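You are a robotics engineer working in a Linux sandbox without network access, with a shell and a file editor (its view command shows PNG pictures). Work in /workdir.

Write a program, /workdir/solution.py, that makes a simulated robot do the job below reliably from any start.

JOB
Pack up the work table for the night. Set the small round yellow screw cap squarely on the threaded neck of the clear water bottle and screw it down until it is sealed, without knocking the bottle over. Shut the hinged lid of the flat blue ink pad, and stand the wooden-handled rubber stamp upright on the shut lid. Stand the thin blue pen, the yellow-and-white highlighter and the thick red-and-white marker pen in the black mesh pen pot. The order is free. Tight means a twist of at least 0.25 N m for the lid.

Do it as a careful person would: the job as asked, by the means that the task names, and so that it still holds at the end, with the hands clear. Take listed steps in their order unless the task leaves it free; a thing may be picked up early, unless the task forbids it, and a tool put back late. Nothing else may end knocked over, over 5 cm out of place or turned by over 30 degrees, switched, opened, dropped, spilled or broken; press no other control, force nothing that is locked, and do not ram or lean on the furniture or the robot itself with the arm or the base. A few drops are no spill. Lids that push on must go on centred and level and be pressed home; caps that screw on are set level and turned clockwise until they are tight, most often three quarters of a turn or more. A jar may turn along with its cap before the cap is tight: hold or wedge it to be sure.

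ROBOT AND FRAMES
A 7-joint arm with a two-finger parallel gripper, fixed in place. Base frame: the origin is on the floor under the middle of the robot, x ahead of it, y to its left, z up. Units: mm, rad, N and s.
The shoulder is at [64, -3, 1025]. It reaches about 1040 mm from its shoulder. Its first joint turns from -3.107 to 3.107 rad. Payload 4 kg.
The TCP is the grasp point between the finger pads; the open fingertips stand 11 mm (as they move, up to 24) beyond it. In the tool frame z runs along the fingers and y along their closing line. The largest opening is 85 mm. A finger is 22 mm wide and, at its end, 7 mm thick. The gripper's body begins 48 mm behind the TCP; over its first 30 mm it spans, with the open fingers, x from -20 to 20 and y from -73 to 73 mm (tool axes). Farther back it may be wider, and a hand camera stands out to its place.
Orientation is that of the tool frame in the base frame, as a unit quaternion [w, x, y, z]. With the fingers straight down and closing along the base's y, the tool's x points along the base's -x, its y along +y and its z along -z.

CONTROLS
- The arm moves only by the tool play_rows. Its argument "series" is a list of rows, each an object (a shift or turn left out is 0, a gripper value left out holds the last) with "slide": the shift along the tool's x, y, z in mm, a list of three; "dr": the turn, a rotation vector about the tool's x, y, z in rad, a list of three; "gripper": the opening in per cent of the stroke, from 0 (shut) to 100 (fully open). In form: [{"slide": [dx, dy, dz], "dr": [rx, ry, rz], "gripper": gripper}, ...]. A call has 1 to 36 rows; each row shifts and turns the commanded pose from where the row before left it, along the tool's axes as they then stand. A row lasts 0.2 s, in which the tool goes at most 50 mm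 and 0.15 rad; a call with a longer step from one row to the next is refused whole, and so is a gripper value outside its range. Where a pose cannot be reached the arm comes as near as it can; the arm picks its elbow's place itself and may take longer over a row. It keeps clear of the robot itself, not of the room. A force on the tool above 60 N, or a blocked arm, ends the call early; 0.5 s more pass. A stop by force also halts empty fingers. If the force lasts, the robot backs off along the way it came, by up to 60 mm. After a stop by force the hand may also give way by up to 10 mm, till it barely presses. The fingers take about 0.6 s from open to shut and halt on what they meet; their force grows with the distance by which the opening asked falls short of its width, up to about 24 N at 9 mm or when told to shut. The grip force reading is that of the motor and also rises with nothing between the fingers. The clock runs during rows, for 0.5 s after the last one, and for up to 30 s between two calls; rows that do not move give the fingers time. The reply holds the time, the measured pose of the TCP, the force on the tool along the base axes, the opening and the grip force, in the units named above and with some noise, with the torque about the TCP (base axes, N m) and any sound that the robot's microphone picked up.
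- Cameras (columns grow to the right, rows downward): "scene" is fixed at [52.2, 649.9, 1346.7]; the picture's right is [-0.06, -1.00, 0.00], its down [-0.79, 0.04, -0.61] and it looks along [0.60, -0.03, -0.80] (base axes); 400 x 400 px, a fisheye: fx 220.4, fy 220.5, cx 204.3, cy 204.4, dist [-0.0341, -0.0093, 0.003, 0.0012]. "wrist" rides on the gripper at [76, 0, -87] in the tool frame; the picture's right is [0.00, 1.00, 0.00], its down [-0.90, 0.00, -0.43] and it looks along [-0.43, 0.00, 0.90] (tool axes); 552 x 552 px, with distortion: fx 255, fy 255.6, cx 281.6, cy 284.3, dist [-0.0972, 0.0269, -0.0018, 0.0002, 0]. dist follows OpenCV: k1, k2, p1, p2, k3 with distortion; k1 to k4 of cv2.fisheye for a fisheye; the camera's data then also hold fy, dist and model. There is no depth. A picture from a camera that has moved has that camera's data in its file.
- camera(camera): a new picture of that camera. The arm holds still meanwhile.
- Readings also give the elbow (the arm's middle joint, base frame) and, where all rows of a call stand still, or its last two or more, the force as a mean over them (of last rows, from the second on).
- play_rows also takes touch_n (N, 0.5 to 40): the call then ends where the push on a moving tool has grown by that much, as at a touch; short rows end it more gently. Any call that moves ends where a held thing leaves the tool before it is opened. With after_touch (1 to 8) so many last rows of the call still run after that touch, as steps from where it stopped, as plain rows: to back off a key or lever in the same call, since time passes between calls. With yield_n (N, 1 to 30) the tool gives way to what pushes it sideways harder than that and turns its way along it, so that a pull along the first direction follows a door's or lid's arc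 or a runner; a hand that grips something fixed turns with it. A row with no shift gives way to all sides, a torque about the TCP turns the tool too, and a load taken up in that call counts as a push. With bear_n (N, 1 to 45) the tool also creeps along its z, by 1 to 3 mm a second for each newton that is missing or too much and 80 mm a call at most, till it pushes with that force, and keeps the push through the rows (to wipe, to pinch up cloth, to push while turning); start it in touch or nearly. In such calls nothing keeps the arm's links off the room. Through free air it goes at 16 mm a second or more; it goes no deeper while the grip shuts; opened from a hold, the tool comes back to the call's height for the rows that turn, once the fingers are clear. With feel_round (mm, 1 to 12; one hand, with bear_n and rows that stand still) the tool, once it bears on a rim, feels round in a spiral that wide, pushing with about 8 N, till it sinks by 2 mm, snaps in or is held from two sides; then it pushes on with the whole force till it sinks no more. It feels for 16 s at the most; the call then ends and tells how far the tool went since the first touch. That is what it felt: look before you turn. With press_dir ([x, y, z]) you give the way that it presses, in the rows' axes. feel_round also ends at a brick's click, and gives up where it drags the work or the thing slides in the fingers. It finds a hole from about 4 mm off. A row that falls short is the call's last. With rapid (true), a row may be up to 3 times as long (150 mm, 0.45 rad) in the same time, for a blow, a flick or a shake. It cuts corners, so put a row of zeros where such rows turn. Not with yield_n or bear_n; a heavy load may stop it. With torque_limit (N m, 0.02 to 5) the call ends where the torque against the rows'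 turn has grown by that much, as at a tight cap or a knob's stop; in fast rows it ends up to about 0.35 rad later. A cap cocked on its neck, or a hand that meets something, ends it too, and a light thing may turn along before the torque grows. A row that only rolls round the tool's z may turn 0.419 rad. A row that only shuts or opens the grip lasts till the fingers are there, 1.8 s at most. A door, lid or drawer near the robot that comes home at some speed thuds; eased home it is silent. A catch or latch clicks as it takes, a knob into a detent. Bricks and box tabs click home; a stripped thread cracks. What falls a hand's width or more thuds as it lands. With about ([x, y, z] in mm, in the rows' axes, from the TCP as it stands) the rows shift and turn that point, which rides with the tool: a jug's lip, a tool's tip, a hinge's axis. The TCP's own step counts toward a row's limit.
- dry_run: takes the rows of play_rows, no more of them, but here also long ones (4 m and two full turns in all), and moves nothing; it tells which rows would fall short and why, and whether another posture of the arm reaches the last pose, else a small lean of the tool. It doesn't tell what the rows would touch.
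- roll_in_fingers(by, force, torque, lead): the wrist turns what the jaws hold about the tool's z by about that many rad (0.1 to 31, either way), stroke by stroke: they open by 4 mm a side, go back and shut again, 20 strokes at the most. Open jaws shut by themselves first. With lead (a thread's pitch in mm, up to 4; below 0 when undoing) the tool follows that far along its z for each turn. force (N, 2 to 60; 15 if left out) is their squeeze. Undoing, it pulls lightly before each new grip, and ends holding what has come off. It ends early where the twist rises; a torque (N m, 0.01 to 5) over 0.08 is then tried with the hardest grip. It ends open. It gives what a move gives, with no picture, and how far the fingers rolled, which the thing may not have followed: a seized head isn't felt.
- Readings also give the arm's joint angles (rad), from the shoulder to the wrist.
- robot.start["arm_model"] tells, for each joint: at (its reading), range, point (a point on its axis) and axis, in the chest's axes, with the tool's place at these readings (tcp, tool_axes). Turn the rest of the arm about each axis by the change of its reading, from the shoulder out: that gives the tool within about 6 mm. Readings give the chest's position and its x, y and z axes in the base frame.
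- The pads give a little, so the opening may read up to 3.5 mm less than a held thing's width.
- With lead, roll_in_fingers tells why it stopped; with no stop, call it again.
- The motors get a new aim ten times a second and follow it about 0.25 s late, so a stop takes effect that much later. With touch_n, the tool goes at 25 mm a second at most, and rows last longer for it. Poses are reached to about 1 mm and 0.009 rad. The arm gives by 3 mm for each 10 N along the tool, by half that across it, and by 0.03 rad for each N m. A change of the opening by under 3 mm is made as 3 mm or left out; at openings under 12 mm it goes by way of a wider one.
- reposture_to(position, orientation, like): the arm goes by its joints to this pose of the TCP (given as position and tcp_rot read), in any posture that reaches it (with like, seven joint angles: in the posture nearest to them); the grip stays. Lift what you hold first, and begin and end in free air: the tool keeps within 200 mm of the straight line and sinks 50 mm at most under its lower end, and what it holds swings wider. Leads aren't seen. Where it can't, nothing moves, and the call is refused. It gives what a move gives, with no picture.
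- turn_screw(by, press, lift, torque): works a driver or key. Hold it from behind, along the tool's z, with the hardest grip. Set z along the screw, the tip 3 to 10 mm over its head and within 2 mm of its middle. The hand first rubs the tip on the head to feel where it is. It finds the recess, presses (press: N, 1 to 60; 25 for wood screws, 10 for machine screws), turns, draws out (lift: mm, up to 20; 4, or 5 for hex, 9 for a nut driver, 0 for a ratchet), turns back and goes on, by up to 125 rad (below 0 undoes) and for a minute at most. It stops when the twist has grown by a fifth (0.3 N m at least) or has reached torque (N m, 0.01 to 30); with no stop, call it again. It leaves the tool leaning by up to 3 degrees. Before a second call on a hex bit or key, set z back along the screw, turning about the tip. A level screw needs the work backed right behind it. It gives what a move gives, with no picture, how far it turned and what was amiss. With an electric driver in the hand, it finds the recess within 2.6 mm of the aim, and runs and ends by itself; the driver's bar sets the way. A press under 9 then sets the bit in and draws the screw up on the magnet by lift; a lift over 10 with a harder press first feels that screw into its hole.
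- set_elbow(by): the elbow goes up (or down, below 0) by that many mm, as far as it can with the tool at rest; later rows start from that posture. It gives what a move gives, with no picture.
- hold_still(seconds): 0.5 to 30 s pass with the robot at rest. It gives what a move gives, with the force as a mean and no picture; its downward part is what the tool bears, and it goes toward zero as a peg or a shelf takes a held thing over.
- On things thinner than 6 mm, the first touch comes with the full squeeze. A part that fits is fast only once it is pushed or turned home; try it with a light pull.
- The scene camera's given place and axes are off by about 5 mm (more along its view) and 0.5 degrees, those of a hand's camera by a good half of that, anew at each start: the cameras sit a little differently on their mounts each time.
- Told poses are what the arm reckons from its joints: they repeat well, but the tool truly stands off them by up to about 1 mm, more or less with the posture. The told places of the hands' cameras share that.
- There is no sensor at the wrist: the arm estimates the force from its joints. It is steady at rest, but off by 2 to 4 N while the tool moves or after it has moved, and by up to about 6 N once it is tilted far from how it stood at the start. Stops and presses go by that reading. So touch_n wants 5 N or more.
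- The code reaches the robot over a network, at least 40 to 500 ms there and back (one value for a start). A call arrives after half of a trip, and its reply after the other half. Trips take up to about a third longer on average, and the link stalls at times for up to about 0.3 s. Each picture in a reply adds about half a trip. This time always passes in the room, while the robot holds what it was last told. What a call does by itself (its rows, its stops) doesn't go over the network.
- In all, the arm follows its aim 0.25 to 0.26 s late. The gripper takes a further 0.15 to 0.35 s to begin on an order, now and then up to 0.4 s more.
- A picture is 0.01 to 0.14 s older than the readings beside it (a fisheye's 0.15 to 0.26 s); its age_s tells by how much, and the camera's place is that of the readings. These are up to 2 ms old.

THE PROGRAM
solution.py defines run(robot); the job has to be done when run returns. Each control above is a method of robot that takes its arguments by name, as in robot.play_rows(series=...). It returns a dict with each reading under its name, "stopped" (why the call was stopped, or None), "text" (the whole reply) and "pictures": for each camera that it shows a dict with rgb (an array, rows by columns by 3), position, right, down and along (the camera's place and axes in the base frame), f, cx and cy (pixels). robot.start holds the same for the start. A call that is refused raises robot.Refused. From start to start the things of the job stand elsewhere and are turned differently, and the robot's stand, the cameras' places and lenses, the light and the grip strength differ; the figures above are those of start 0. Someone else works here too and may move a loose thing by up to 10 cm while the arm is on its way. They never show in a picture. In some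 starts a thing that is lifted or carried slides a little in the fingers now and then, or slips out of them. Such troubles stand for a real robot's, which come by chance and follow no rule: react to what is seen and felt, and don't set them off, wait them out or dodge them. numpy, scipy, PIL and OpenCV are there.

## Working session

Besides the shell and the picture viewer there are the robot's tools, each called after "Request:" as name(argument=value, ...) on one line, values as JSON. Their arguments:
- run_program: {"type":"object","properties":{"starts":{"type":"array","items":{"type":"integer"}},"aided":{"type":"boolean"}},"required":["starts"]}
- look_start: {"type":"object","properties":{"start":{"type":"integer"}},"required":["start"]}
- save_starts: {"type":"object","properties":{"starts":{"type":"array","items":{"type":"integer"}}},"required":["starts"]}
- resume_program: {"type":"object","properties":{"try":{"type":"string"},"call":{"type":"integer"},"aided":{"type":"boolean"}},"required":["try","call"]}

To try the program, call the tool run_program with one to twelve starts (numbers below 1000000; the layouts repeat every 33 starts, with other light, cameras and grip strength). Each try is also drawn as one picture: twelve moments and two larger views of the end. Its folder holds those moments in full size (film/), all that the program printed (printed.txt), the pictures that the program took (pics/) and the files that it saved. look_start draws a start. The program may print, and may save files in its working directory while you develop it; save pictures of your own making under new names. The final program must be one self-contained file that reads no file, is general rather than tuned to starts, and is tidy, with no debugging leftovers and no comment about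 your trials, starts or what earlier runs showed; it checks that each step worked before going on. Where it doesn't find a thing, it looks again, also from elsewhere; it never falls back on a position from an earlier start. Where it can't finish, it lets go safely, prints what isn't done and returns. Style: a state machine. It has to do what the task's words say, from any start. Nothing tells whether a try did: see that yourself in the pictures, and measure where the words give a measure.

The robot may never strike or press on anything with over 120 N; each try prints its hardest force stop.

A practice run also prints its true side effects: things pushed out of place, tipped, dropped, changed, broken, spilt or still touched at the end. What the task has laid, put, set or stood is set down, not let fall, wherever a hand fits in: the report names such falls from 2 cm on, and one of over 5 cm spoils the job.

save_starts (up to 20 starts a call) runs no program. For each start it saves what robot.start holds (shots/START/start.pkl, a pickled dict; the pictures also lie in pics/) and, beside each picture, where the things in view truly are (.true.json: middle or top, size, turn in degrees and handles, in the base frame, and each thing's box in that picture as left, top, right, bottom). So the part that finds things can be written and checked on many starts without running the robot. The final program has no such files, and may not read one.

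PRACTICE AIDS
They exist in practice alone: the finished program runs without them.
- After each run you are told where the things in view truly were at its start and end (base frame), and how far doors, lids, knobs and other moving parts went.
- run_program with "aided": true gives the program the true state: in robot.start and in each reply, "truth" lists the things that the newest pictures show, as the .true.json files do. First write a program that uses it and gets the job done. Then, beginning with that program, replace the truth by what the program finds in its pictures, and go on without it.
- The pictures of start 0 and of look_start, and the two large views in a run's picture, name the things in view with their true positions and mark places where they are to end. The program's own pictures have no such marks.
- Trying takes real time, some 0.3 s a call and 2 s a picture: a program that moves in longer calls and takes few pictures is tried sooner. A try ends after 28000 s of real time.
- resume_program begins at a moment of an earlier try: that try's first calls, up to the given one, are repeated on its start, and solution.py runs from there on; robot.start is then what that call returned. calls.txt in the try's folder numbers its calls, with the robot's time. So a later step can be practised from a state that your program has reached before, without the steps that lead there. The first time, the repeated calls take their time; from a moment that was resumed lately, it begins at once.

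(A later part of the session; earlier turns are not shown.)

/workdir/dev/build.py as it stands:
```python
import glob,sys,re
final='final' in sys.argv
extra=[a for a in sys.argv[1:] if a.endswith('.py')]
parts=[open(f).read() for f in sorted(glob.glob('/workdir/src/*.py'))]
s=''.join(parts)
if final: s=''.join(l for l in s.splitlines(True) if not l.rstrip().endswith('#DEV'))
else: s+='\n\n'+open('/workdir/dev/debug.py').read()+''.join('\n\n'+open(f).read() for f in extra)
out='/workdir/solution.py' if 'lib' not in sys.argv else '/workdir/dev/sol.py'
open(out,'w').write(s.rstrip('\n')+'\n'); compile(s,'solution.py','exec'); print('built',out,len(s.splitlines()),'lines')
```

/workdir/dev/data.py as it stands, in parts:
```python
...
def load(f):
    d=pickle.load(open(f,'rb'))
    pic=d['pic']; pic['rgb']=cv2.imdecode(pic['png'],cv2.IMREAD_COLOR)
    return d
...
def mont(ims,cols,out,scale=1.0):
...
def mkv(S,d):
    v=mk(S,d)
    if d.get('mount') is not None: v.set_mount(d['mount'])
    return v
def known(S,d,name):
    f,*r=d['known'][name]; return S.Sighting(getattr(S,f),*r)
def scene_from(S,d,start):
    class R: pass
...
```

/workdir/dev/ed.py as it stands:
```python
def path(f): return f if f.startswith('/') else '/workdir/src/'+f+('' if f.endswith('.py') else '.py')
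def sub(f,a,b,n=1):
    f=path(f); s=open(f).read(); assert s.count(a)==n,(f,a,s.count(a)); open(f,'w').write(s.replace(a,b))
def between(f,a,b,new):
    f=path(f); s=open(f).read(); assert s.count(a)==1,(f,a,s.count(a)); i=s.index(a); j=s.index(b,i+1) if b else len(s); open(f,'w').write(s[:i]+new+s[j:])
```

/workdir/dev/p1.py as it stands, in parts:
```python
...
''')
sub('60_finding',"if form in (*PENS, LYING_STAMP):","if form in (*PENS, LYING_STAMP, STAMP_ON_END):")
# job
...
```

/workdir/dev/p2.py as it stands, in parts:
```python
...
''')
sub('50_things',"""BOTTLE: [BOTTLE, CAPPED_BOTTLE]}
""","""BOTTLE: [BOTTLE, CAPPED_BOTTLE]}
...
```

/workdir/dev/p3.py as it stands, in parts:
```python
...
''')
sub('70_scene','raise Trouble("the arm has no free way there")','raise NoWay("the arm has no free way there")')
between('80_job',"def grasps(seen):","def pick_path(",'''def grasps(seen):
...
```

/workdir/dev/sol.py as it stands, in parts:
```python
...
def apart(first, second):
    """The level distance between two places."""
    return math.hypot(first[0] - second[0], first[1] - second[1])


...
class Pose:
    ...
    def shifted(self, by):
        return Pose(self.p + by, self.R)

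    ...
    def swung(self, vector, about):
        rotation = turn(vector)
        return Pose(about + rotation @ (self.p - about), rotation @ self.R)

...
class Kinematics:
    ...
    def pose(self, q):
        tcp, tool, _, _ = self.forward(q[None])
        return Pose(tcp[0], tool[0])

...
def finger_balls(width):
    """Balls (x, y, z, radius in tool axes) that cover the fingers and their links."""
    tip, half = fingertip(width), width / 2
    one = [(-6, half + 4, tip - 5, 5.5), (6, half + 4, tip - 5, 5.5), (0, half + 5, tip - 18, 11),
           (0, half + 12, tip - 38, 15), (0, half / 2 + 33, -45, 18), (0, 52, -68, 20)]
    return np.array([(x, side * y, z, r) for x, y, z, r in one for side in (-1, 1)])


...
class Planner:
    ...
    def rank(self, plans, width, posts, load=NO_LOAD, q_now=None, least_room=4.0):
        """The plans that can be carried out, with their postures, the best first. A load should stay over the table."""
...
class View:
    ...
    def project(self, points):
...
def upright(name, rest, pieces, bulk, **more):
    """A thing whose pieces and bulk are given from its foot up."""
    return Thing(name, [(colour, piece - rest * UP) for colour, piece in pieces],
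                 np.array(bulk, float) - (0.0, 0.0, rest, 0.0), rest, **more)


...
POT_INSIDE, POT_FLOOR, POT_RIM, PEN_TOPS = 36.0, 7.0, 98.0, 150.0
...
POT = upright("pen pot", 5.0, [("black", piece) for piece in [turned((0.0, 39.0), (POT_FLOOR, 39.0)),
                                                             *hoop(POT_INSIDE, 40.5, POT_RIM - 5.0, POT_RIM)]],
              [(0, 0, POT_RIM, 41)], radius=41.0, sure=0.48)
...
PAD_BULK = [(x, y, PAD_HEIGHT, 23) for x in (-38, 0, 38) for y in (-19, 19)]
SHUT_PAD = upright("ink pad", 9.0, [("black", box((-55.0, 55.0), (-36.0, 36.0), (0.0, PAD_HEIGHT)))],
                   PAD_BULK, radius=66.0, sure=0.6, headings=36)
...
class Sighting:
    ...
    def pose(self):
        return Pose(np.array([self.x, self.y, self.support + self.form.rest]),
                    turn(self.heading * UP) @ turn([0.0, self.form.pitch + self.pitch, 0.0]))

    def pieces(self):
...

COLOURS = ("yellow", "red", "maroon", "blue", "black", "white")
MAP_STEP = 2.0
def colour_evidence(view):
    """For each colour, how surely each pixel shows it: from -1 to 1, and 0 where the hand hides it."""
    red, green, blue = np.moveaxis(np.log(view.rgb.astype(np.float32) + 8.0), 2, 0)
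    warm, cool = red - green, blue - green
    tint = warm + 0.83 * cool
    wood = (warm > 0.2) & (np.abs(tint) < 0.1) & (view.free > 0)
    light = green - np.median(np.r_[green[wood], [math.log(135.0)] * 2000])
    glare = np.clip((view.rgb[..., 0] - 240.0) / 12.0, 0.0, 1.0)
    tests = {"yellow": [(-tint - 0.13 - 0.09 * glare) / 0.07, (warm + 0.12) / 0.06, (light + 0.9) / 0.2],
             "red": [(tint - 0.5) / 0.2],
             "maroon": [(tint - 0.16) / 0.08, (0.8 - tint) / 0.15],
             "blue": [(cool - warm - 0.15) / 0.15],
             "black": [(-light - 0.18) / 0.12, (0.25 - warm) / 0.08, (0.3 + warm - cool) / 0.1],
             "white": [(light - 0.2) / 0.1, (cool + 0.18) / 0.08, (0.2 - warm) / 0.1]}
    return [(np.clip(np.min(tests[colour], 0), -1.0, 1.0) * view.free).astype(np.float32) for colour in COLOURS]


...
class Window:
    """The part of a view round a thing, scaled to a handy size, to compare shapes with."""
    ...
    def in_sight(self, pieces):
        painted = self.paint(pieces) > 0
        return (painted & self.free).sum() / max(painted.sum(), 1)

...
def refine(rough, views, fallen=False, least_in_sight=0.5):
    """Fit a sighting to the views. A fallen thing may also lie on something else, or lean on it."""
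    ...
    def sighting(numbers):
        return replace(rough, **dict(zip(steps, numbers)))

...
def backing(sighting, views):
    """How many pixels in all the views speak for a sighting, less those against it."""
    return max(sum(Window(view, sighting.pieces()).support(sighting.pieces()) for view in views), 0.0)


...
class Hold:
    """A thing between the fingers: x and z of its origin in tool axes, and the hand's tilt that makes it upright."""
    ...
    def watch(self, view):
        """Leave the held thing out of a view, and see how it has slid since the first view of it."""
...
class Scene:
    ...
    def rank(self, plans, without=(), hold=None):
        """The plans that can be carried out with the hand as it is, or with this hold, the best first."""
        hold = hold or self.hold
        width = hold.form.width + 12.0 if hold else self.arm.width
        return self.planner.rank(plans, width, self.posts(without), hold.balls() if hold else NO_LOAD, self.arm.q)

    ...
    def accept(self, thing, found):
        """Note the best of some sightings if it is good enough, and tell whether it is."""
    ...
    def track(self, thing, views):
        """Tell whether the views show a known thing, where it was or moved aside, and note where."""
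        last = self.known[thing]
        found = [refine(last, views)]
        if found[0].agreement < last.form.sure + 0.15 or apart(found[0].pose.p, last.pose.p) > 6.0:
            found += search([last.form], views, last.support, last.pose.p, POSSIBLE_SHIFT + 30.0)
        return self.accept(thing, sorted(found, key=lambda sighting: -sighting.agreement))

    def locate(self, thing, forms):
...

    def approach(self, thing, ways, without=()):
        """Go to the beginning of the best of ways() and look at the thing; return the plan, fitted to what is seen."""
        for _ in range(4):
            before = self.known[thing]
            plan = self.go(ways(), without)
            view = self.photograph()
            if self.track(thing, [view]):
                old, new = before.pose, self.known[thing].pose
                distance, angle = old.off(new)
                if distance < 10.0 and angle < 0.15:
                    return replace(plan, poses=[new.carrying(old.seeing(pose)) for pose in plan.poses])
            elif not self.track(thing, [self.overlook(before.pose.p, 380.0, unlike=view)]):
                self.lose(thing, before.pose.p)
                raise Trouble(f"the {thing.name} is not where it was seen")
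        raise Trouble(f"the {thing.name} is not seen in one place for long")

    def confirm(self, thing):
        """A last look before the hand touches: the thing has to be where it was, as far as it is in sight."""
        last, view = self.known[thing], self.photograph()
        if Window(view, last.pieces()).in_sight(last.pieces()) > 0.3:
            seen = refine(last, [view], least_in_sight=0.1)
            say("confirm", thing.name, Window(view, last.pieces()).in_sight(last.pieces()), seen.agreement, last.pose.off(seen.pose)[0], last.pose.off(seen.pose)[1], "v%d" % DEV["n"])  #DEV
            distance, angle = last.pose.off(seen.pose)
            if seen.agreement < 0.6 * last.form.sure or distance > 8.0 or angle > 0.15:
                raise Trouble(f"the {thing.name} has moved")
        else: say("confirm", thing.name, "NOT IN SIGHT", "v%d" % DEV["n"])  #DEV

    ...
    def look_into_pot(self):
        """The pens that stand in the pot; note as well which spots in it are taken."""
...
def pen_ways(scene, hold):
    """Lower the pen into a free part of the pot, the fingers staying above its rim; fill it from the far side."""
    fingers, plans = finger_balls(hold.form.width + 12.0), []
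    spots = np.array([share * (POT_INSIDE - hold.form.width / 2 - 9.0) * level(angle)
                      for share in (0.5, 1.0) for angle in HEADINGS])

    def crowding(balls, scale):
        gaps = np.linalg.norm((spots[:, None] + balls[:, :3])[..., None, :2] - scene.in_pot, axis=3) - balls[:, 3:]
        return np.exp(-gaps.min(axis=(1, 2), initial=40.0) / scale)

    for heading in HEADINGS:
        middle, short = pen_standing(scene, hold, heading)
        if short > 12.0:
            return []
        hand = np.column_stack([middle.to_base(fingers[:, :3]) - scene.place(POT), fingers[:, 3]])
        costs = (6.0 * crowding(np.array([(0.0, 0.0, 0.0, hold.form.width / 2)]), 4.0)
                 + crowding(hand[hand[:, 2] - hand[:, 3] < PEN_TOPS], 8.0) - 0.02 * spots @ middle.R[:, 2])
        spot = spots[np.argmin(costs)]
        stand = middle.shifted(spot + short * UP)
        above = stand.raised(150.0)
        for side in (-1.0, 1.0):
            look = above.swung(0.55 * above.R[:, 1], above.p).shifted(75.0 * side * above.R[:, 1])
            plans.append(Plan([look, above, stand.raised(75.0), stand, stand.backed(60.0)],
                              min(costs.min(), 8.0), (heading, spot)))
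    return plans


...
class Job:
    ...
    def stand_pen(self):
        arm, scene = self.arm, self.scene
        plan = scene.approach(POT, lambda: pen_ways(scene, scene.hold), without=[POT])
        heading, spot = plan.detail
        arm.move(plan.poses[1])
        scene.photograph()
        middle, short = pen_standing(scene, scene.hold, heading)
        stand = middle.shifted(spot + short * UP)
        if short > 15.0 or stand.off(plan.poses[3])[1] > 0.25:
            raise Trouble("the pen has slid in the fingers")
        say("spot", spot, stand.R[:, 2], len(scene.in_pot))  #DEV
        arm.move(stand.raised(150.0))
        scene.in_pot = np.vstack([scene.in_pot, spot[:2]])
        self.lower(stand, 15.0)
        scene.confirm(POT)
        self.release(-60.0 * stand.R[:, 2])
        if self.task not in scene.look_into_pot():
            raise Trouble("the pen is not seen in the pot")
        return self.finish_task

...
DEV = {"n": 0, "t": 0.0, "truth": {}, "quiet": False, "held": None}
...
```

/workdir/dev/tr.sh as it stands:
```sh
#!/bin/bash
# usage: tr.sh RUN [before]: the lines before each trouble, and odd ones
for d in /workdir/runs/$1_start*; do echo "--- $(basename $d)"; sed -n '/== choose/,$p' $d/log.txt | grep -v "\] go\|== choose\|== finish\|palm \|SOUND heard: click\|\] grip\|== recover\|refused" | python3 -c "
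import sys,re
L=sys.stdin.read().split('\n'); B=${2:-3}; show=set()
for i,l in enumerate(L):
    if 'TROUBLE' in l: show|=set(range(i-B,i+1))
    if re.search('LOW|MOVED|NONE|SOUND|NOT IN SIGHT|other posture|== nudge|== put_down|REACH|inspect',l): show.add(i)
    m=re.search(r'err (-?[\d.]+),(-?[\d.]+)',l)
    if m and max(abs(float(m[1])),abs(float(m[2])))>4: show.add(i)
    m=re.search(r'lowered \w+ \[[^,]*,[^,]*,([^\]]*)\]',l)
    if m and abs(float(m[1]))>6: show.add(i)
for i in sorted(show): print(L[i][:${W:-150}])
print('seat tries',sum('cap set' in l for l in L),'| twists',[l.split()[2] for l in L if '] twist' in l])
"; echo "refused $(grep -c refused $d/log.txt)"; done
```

View /workdir/pics/m.png

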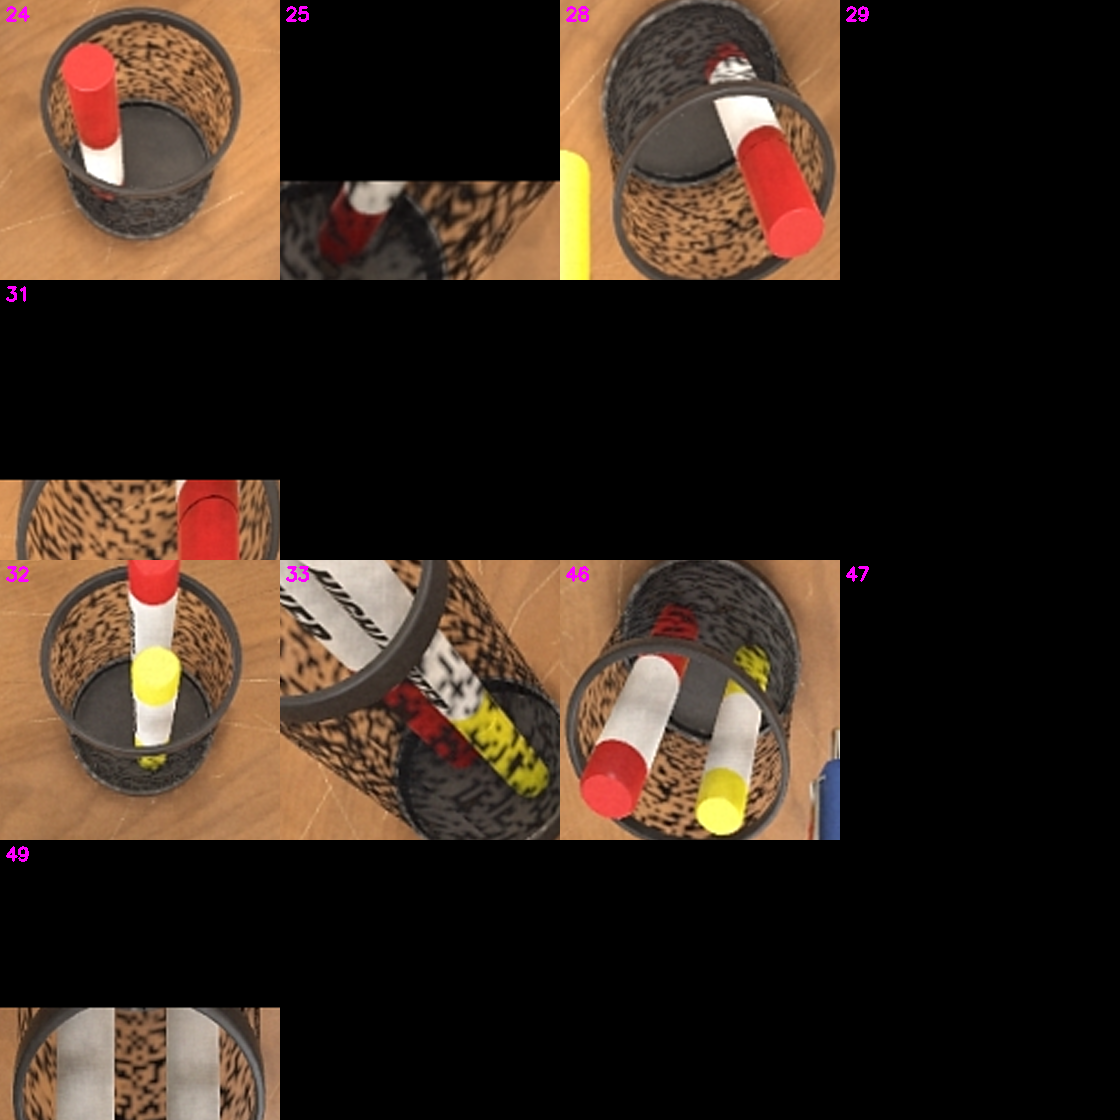

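```bash
cd /workdir && cat > dev/t_dbg.py <<'EOF'
import sys; sys.path.insert(0,'dev')
from data import *
import sol as S
np.set_printoptions(precision=1,suppress=True,linewidth=200)
for run,a,b,st in (('043_start3',23,28,3),('043_start9',31,46,9),('043_start4',37,74,4)):
    f=lambda n: load(glob.glob('runs/%s/v%03d*'%(run,n))[0])
    d=f(b); j=scene_from(S,d,st); sc=j.scene; sc.planner.front=400
    vs=[mkv(S,f(a)),mkv(S,f(a+1))]; print(vs[0].d['tag'])
    sc.look_round=lambda *x: vs; sc.look_into_pot()
    T=d['truth']; c=np.array(T['pen pot']['centre'][:2])
    print(sc.in_pot.astype(int).tolist(),[np.array(T[k]['centre'][:2])-c for k in('marker pen','highlighter')])
    h=S.Hold.__new__(S.Hold); h.form=getattr(S,d['hold'][0]); h.numbers=d['hold'][1]; sc.hold=h; sc.arm.width=h.form.width
    P=S.pen_ways(sc,h); print([(int(np.degrees(p.detail[0])),round(p.cost,1)) for p in P[::2]])
    print([(int(np.degrees(p.detail[0])),p.detail[1][:2].round().tolist(),round(p.cost,1),int(p.room)) for p in sc.rank(P,[S.POT])[:12]])
EOF
python3 dev/t_dbg.py | sed 's/np.float64//g' | cut -c1-600
```

```text
overlook
[0] find POT 0.69/0.00 [743.8,85.9]     v0 
[0] in pot {'marker pen': 1241, 'highlighter': 0, 'thin pen': 0} 19
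[[0, 12], [4, 12], [8, 12], [-4, 16], [0, 16], [4, 16], [8, 16], [12, 16], [-4, 20], [0, 20], [4, 20], [8, 20], [12, 20], [0, 24], [4, 24], [8, 24], [12, 24], [4, 28], [8, 28]] [array([ 5., 19.]), array([-61., -21.])]
[(0, (0.8)), (20, (1.4)), (40, (0.6)), (59, (0.4)), (80, (0.4)), (100, (0.4)), (119, (0.9)), (140, (1.2)), (160, (0.7)), (180, (0.5)), (200, (0.5)), (220, (0.4)), (239, (0.4)), (260, (0.4)), (280, (0.4)), (300, (0.4)), (320, (0.5)), (339, (0.5))]
[(119, [17.0, -6.0], (1.3), 34), (119, [17.0, -6.0], (1.8), 34), (119, [17.0, -6.0], (2.0), 34), (239, [3.0, -18.0], (2.4), 18), (239, [3.0, -18.0], (2.7), 18), (140, [-17.0, -6.0], (2.8), 14), (239, [3.0, -18.0], (2.8), 18), (260, [-14.0, -12.0], (3.0), 12), (140, [-17.0, -6.0], (3.3), 14), (260, [-14.0, -12.0], (3.4), 12), (140, [-17.0, -6.0], (3.7), 14), (260, [-14.0, -12.0], (3.8), 12)]
overlook
[0] find POT 0.62/0.00 [611.5,141.3]     v0 
[0] in pot {'marker pen': 651, 'highlighter': 960, 'thin pen': 0} 37
[[12, -20], [16, -20], [20, -20], [12, -16], [16, -16], [20, -16], [24, -16], [8, -12], [12, -12], [16, -12], [20, -12], [24, -12], [-20, -8], [-16, -8], [8, -8], [12, -8], [16, -8], [20, -8], [24, -8], [-24, -4], [-20, -4], [-16, -4], [-12, -4], [12, -4], [16, -4], [20, -4], [-24, 0], [-20, 0], [-16, 0], [-12, 0], [-24, 4], [-20, 4], [-16, 4], [-12, 4], [-20, 8], [-16, 8], [-12, 8]] [array([ 15., -11.]), array([-18.,   1.])]
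[(0, (1.3)), (20, (0.8)), (40, (0.7)), (59, (0.6)), (80, (0.6)), (100, (0.7)), (119, (0.8)), (140, (1.3)), (160, (2.3)), (180, (2.9)), (200, (1.8)), (220, (1.1)), (239, (1.4)), (260, (1.7)), (280, (0.9)), (300, (1.6)), (320, (3.1)), (339, (2.9))]
[(119, [11.0, 19.0], (1.7), 47), (280, [11.0, 19.0], (1.8), 27), (260, [-4.0, -22.0], (2.0), 47), (239, [-4.0, 22.0], (2.0), 32), (239, [-4.0, 22.0], (2.0), 32), (280, [11.0, 19.0], (2.0), 27), (119, [11.0, 19.0], (2.1), 47), (140, [11.0, 19.0], (2.2), 47), (260, [-4.0, -22.0], (2.2), 47), (140, [11.0, 19.0], (2.3), 45), (119, [11.0, 19.0], (2.4), 32), (260, [-4.0, -22.0], (2.5), 25)]
overlook
[0] find POT 0.60/0.56 [721.7,97.5]     v0 
[0] in pot {'marker pen': 642, 'highlighter': 1097, 'thin pen': 0} 36
[[-16, -24], [-12, -24], [-8, -24], [-4, -24], [-20, -20], [-16, -20], [-12, -20], [-8, -20], [-4, -20], [-20, -16], [-16, -16], [-12, -16], [-8, -16], [-4, -16], [-16, -12], [-12, -12], [-8, -12], [-4, -12], [4, 8], [8, 8], [12, 8], [16, 8], [4, 12], [8, 12], [12, 12], [16, 12], [4, 16], [8, 16], [12, 16], [16, 16], [4, 20], [8, 20], [12, 20], [16, 20], [8, 24], [12, 24]] [array([10., 14.]), array([-10., -18.])]
[(0, (1.0)), (20, (1.2)), (40, (2.1)), (59, (3.3)), (80, (1.9)), (100, (0.9)), (119, (0.8)), (140, (0.7)), (160, (0.8)), (180, (0.9)), (200, (1.2)), (220, (2.2)), (239, (3.3)), (260, (2.2)), (280, (1.2)), (300, (1.1)), (320, (0.9)), (339, (0.9))]
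[(260, [-11.0, 19.0], (2.6), 33), (220, [10.0, -4.0], (3.0), 40), (220, [10.0, -4.0], (3.1), 40), (260, [-11.0, 19.0], (3.1), 33), (220, [10.0, -4.0], (3.5), 24), (260, [-11.0, 19.0], (3.5), 33), (220, [10.0, -4.0], (3.7), 24), (239, [17.0, -14.0], (3.8), 35), (239, [17.0, -14.0], (4.2), 35), (239, [17.0, -14.0], (4.3), 35), (239, [17.0, -14.0], (6.0), 9), (239, [17.0, -14.0], (6.4), 9)]
```

```bash
cd /workdir && python3 - <<'EOF'
import sys; sys.path.insert(0,'dev')
from ed import *
sub('60_finding','COLOURS = ("yellow", "red", "maroon", "blue", "black", "white")','COLOURS = ("yellow", "red", "maroon", "blue", "black", "grey", "white")')
sub('60_finding','''             "white": [''','''             "grey": [(0.33 - light) / 0.12, (0.2 - warm) / 0.07, (0.3 + warm - cool) / 0.1],
             "white": [''')
sub('50_things','SHUT_PAD = upright("ink pad", 9.0, [("black",','SHUT_PAD = upright("ink pad", 9.0, [("grey",')
sub('70_scene','''        return self.accept(thing, sorted(found, key=lambda sighting: -sighting.agreement))
''','''        return self.accept(thing, sorted(found, key=lambda one: -one.agreement * backing(one, views)))
''')
sub('70_scene','def confirm(self, thing):','def confirm(self, thing, slack=8.0):')
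sub('70_scene','seen.agreement < 0.6 * last.form.sure or distance > 8.0','seen.agreement < 0.5 * last.form.sure or distance > slack')
sub('80_job','scene.confirm(POT)','scene.confirm(POT, 18.0)')
sub('80_job','''            look = above.swung(0.55 * above.R[:, 1], above.p).shifted(75.0 * side * above.R[:, 1])
''','''            look = above.swung(-math.copysign(0.55, above.R[2, 0]) * above.R[:, 1], above.p)
            look = look.shifted(75.0 * side * above.R[:, 1])
''')
sub('80_job','fingers, plans = finger_balls(hold.form.width + 12.0), []','fingers, plans = np.vstack([finger_balls(hold.form.width + opened) for opened in (0.0, 12.0)]), []')
sub('80_job','+ crowding(hand[hand[:, 2] - hand[:, 3] < PEN_TOPS], 8.0)','+ 3.0 * crowding(hand[hand[:, 2] - hand[:, 3] < PEN_TOPS], 4.0)')
sub('80_job','min(costs.min(), 8.0), (heading, spot)','min(costs.min(), 10.0), (heading, spot)')
EOF
python3 dev/build.py lib; python3 dev/t_dbg.py | sed 's/np.float64//g' | grep "^\[(1[0-9]*, \[\|^\[([0-9]*, \[" | cut -c1-250
cat > dev/t_pad.py <<'EOF'
import sys; sys.path.insert(0,'dev')
from data import *
import sol as S, math
S.DEV["quiet"]=True
for run in sorted(glob.glob('runs/04[13]_start*'))+sorted(glob.glob('runs/03[79]_start*')):
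    out={'SHUT_PAD':[],'STAMPED_PAD':[]}
    for f in sorted(glob.glob(run+'/v*.pkl')):
        d=pickle.load(open(f,'rb'))
        k=d.get('known',{}).get('ink pad')
        if not k or k[0] not in out or 'ink pad' not in d['fresh']: continue
        if len(out[k[0]])>7: continue
        d=load(f); v=mkv(S,d); s=known(S,d,'ink pad')
        if d.get('hold'):
            h=S.Hold.__new__(S.Hold); h.form=getattr(S,d['hold'][0]); h.numbers=h.as_taken=d['hold'][1]; h.first_seen=None; h.change=np.zeros(3); S.DEV['fresh']=None; h.watch(v)
        if np.linalg.norm(v.camera.p-s.pose.p)>450 or S.Window(v,s.pieces()).in_sight(s.pieces())<.8: continue
        r=S.refine(s,[v]); out[k[0]].append('%.2f/%.1f'%(r.agreement,S.apart(r.pose.p,d['truth']['ink pad']['centre'])))
    print(run[5:],*out['SHUT_PAD'],'|',*out['STAMPED_PAD'])
EOF
python3 dev/t_pad.py
```

```text
built /workdir/dev/sol.py 2027 lines
[(260, [9.0, -16.0], (1.9), 26), (239, [9.0, -16.0], (2.0), 22), (260, [9.0, -16.0], (2.2), 26), (239, [9.0, -16.0], (2.3), 22), (239, [9.0, -16.0], (2.5), 22), (260, [9.0, -16.0], (2.7), 26), (140, [-17.0, -6.0], (4.6), 14), (140, [-17.0, -6.0], (5.
[(119, [11.0, 19.0], (2.0), 47), (119, [11.0, 19.0], (2.4), 47), (239, [-4.0, -22.0], (2.6), 40), (239, [-4.0, -22.0], (2.6), 37), (119, [11.0, 19.0], (2.7), 32), (260, [-11.0, -19.0], (2.7), 47), (119, [11.0, 19.0], (2.9), 32), (119, [11.0, 19.0], (
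[(239, [4.0, -22.0], (10.4), 39), (260, [11.0, -19.0], (10.7), 25), (239, [4.0, -22.0], (10.8), 39), (239, [4.0, -22.0], (10.9), 39), (220, [-22.0, 0.0], (10.9), 35), (220, [-22.0, 0.0], (10.9), 33), (260, [11.0, -19.0], (11.2), 25), (260, [11.0, -19
041_start2 | 0.60/0.8 0.72/1.7 0.55/2.0
041_start3 0.90/0.2 0.72/4.1 0.90/1.3 | 0.67/0.5 0.58/1.6 0.12/17.6 0.39/72.3 0.44/9.3 0.51/4.5 0.56/1.4 0.51/3.8
041_start4 0.76/1.7 0.71/2.9 0.84/2.4 0.73/1.8 0.53/9.1 0.46/25.9 0.77/2.8 0.73/3.3 |
041_start6 0.95/0.7 0.94/1.2 | 0.66/0.9 0.60/0.4 0.57/3.5 0.57/3.7 0.61/0.8 0.48/3.4 0.55/5.3 0.54/5.2
041_start8 0.96/0.5 0.97/0.5 | 0.65/0.4 0.61/0.4 0.58/3.4 0.54/0.7 0.56/0.2 0.56/2.7
041_start9 0.97/1.0 | 0.72/0.8 0.62/2.4 0.62/3.0
043_start23 0.96/0.5 0.93/1.4 | 0.67/1.0 0.62/1.7 0.63/2.6 0.61/1.3
043_start29 0.93/0.9 0.90/1.6 0.89/3.9 0.84/2.1 0.90/2.8 0.85/0.9 0.90/4.2 | 0.54/2.0 0.49/2.8
043_start3 0.88/1.6 0.77/5.5 0.89/1.2 | 0.63/1.4 0.58/0.7 0.10/20.1 0.43/83.5 0.45/8.4 0.50/4.6 0.55/1.6 0.57/3.3
043_start4 0.75/1.5 0.64/3.3 0.50/18.2 0.67/3.7 0.49/20.4 0.59/5.2 0.68/4.8 0.50/10.1 | 0.46/3.5 0.34/5.2 0.45/3.0 0.42/4.2 0.40/3.9
043_start6 0.95/0.6 0.95/0.5 0.94/0.1 0.95/1.0 0.94/0.7 0.95/0.3 0.94/0.6 0.95/0.5 | 0.65/1.3 0.66/1.0
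043_start9 0.98/1.0 0.97/1.0 | 0.70/0.7 0.67/1.7 0.63/2.6
037_start0 0.93/2.1 0.92/2.6 0.94/2.2 0.87/2.9 0.87/2.7 0.91/3.5 0.93/2.0 0.92/2.2 |
037_start12 0.95/1.5 0.95/2.2 0.70/2.4 0.48/1.2 |
037_start26 0.96/0.2 0.97/2.6 0.70/0.8 0.63/0.7 |
037_start5 0.95/1.2 0.54/7.0 0.71/1.3 0.92/1.2 0.55/1.8 |
039_start0 0.93/1.9 0.93/1.3 0.63/1.8 0.62/2.7 |
039_start26 0.97/0.1 0.63/6.7 0.97/1.1 0.70/0.4 0.64/0.5 0.56/2.8 0.71/0.1 0.69/1.8 |
039_start5 0.95/1.5 0.70/5.2 0.93/1.4 0.73/1.2 0.73/1.3 |
```

```bash
cd /workdir && python3 - <<'EOF'
import sys; sys.path.insert(0,'dev')
from data import *
import sol as S
ims=[]
for run,n in (('043_start4',9),('043_start4',13),('043_start4',14),('043_start29',14),('043_start4',22)):
    d=load(glob.glob('runs/%s/v%03d*'%(run,n))[0]); v=mkv(S,d)
    e=v.evidence[S.COLOURS.index('grey')]
    ims.append(v.rgb); ims.append(((e+1)*127).astype(np.uint8))
mont(ims[::2]+ims[1::2],5,'pics/m.png',0.62)
EOF
```

```text
(no output)
```

View /workdir/pics/m.png

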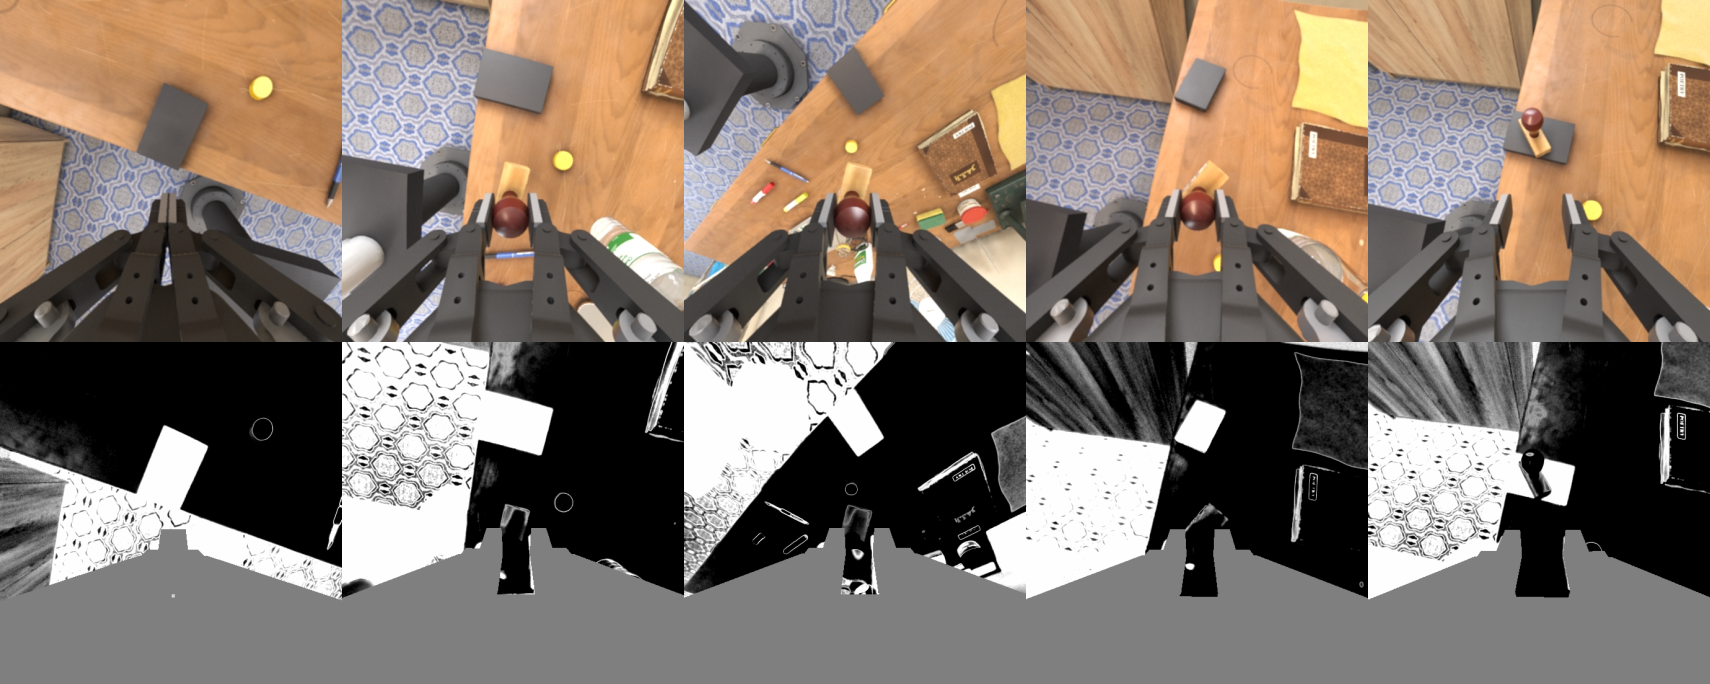

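```bash
cd /workdir && cat > dev/t_pad.py <<'EOF'
import sys; sys.path.insert(0,'dev')
from data import *
import sol as S, math
S.DEV["quiet"]=True
cases=[]
for run in sorted(glob.glob('runs/04[13]_start*'))+sorted(glob.glob('runs/03[79]_start*')):
    cnt={'SHUT_PAD':0,'STAMPED_PAD':0}
    for f in sorted(glob.glob(run+'/v*.pkl')):
        d=pickle.load(open(f,'rb'))
        k=d.get('known',{}).get('ink pad')
        if not k or k[0] not in cnt or 'ink pad' not in d['fresh'] or cnt[k[0]]>5: continue
        d=load(f); v=mkv(S,d); s=known(S,d,'ink pad')
        px=v.project(s.pose.p)
        if np.linalg.norm(v.camera.p-s.pose.p)>450 or abs(px[0]-281)>90 or px[1]>330 or d['tag'] not in('overlook','approach'): continue
        if d.get('hold'):
            h=S.Hold.__new__(S.Hold); h.form=getattr(S,d['hold'][0]); h.numbers=h.as_taken=d['hold'][1]; h.first_seen=None; h.change=np.zeros(3); S.DEV['fresh']=None; h.watch(v)
        if S.Window(v,s.pieces()).in_sight(s.pieces())<.8: continue
        if S.apart(s.pose.p,d['truth']['ink pad']['centre'])>10: continue
        cnt[k[0]]+=1
        r,g,b=np.moveaxis(np.log(v.rgb.astype(np.float32)+8),2,0); warm,cool=r-g,b-g; tint=warm+.83*cool
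        wood=(warm>.2)&(abs(tint)<.1)&(v.free>0); light=g-np.median(np.r_[g[wood],[math.log(135.)]*2000])
        cases.append((run[5:]+f[-17:-12],k[0],v,s,d['truth']['ink pad']['centre'],light,warm,cool))
for name,T in {'black':lambda l,w,c:[(-l-.18)/.12,(.25-w)/.08,(.3+w-c)/.1],
   'a':lambda l,w,c:[(.2-l)/.3,(.2-w)/.07,(.06+w-c)/.06],
   'b':lambda l,w,c:[(.1-l)/.2,(.2-w)/.07,(.06+w-c)/.06],
   'c':lambda l,w,c:[(.3-l)/.2,(.2-w)/.07,(.03+w-c)/.06],
   'd':lambda l,w,c:[(.2-l)/.2,(.2-w)/.07,(.04+w-c)/.08]}.items():
    res={'SHUT_PAD':[],'STAMPED_PAD':[]}
    for n,k,v,s,c,l,w,co in cases:
        v.evidence[S.COLOURS.index('grey')]=(np.clip(np.min(T(l,w,co),0),-1,1)*v.free).astype(np.float32)
        r=S.refine(s,[v]); res[k].append((r.agreement,S.apart(r.pose.p,c)))
    for k,o in res.items():
        o=np.array(o); print(name,k,len(o),'agree',np.sort(o[:,0])[[0,1,2,5,len(o)//2]].round(2),'err',np.sort(o[:,1])[[-1,-2,-3,-6,len(o)//2]].round(1))
EOF
python3 dev/t_pad.py
```

```text
black SHUT_PAD 61 agree [0.13 0.14 0.41 0.46 0.74] err [3.1 3.  2.8 2.3 1.1]
black STAMPED_PAD 34 agree [0.39 0.42 0.45 0.47 0.59] err [2.7 2.4 2.3 1.6 1.1]
a SHUT_PAD 61 agree [0.41 0.52 0.52 0.63 0.92] err [3.9 3.5 3.3 2.7 1.2]
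a STAMPED_PAD 34 agree [0.52 0.53 0.54 0.55 0.61] err [3.2 3.  2.9 2.6 1.4]
b SHUT_PAD 61 agree [0.41 0.49 0.51 0.62 0.92] err [3.6 3.3 3.  2.6 1.3]
b STAMPED_PAD 34 agree [0.49 0.51 0.53 0.55 0.61] err [3.1 3.  2.8 2.6 1.2]
c SHUT_PAD 61 agree [0.4  0.52 0.52 0.63 0.91] err [3.9 3.3 2.8 2.5 1.2]
c STAMPED_PAD 34 agree [0.5  0.53 0.53 0.55 0.62] err [3.3 3.  2.8 2.6 1.3]
d SHUT_PAD 61 agree [0.37 0.49 0.52 0.62 0.9 ] err [3.9 3.7 3.3 2.7 1.2]
d STAMPED_PAD 34 agree [0.47 0.51 0.51 0.55 0.61] err [3.2 3.  2.9 2.6 1.3]
```

```bash
cd /workdir && python3 - <<'EOF'
import sys; sys.path.insert(0,'dev')
from ed import *
sub('60_finding','"grey": [(0.33 - light) / 0.12, (0.2 - warm) / 0.07, (0.3 + warm - cool) / 0.1]','"grey": [(0.2 - light) / 0.3, (0.2 - warm) / 0.07, (0.06 + warm - cool) / 0.06]')
EOF
python3 dev/build.py dev/x.py; python3 dev/build.py lib
```

```text
built /workdir/solution.py 2030 lines
built /workdir/dev/sol.py 2027 lines
```

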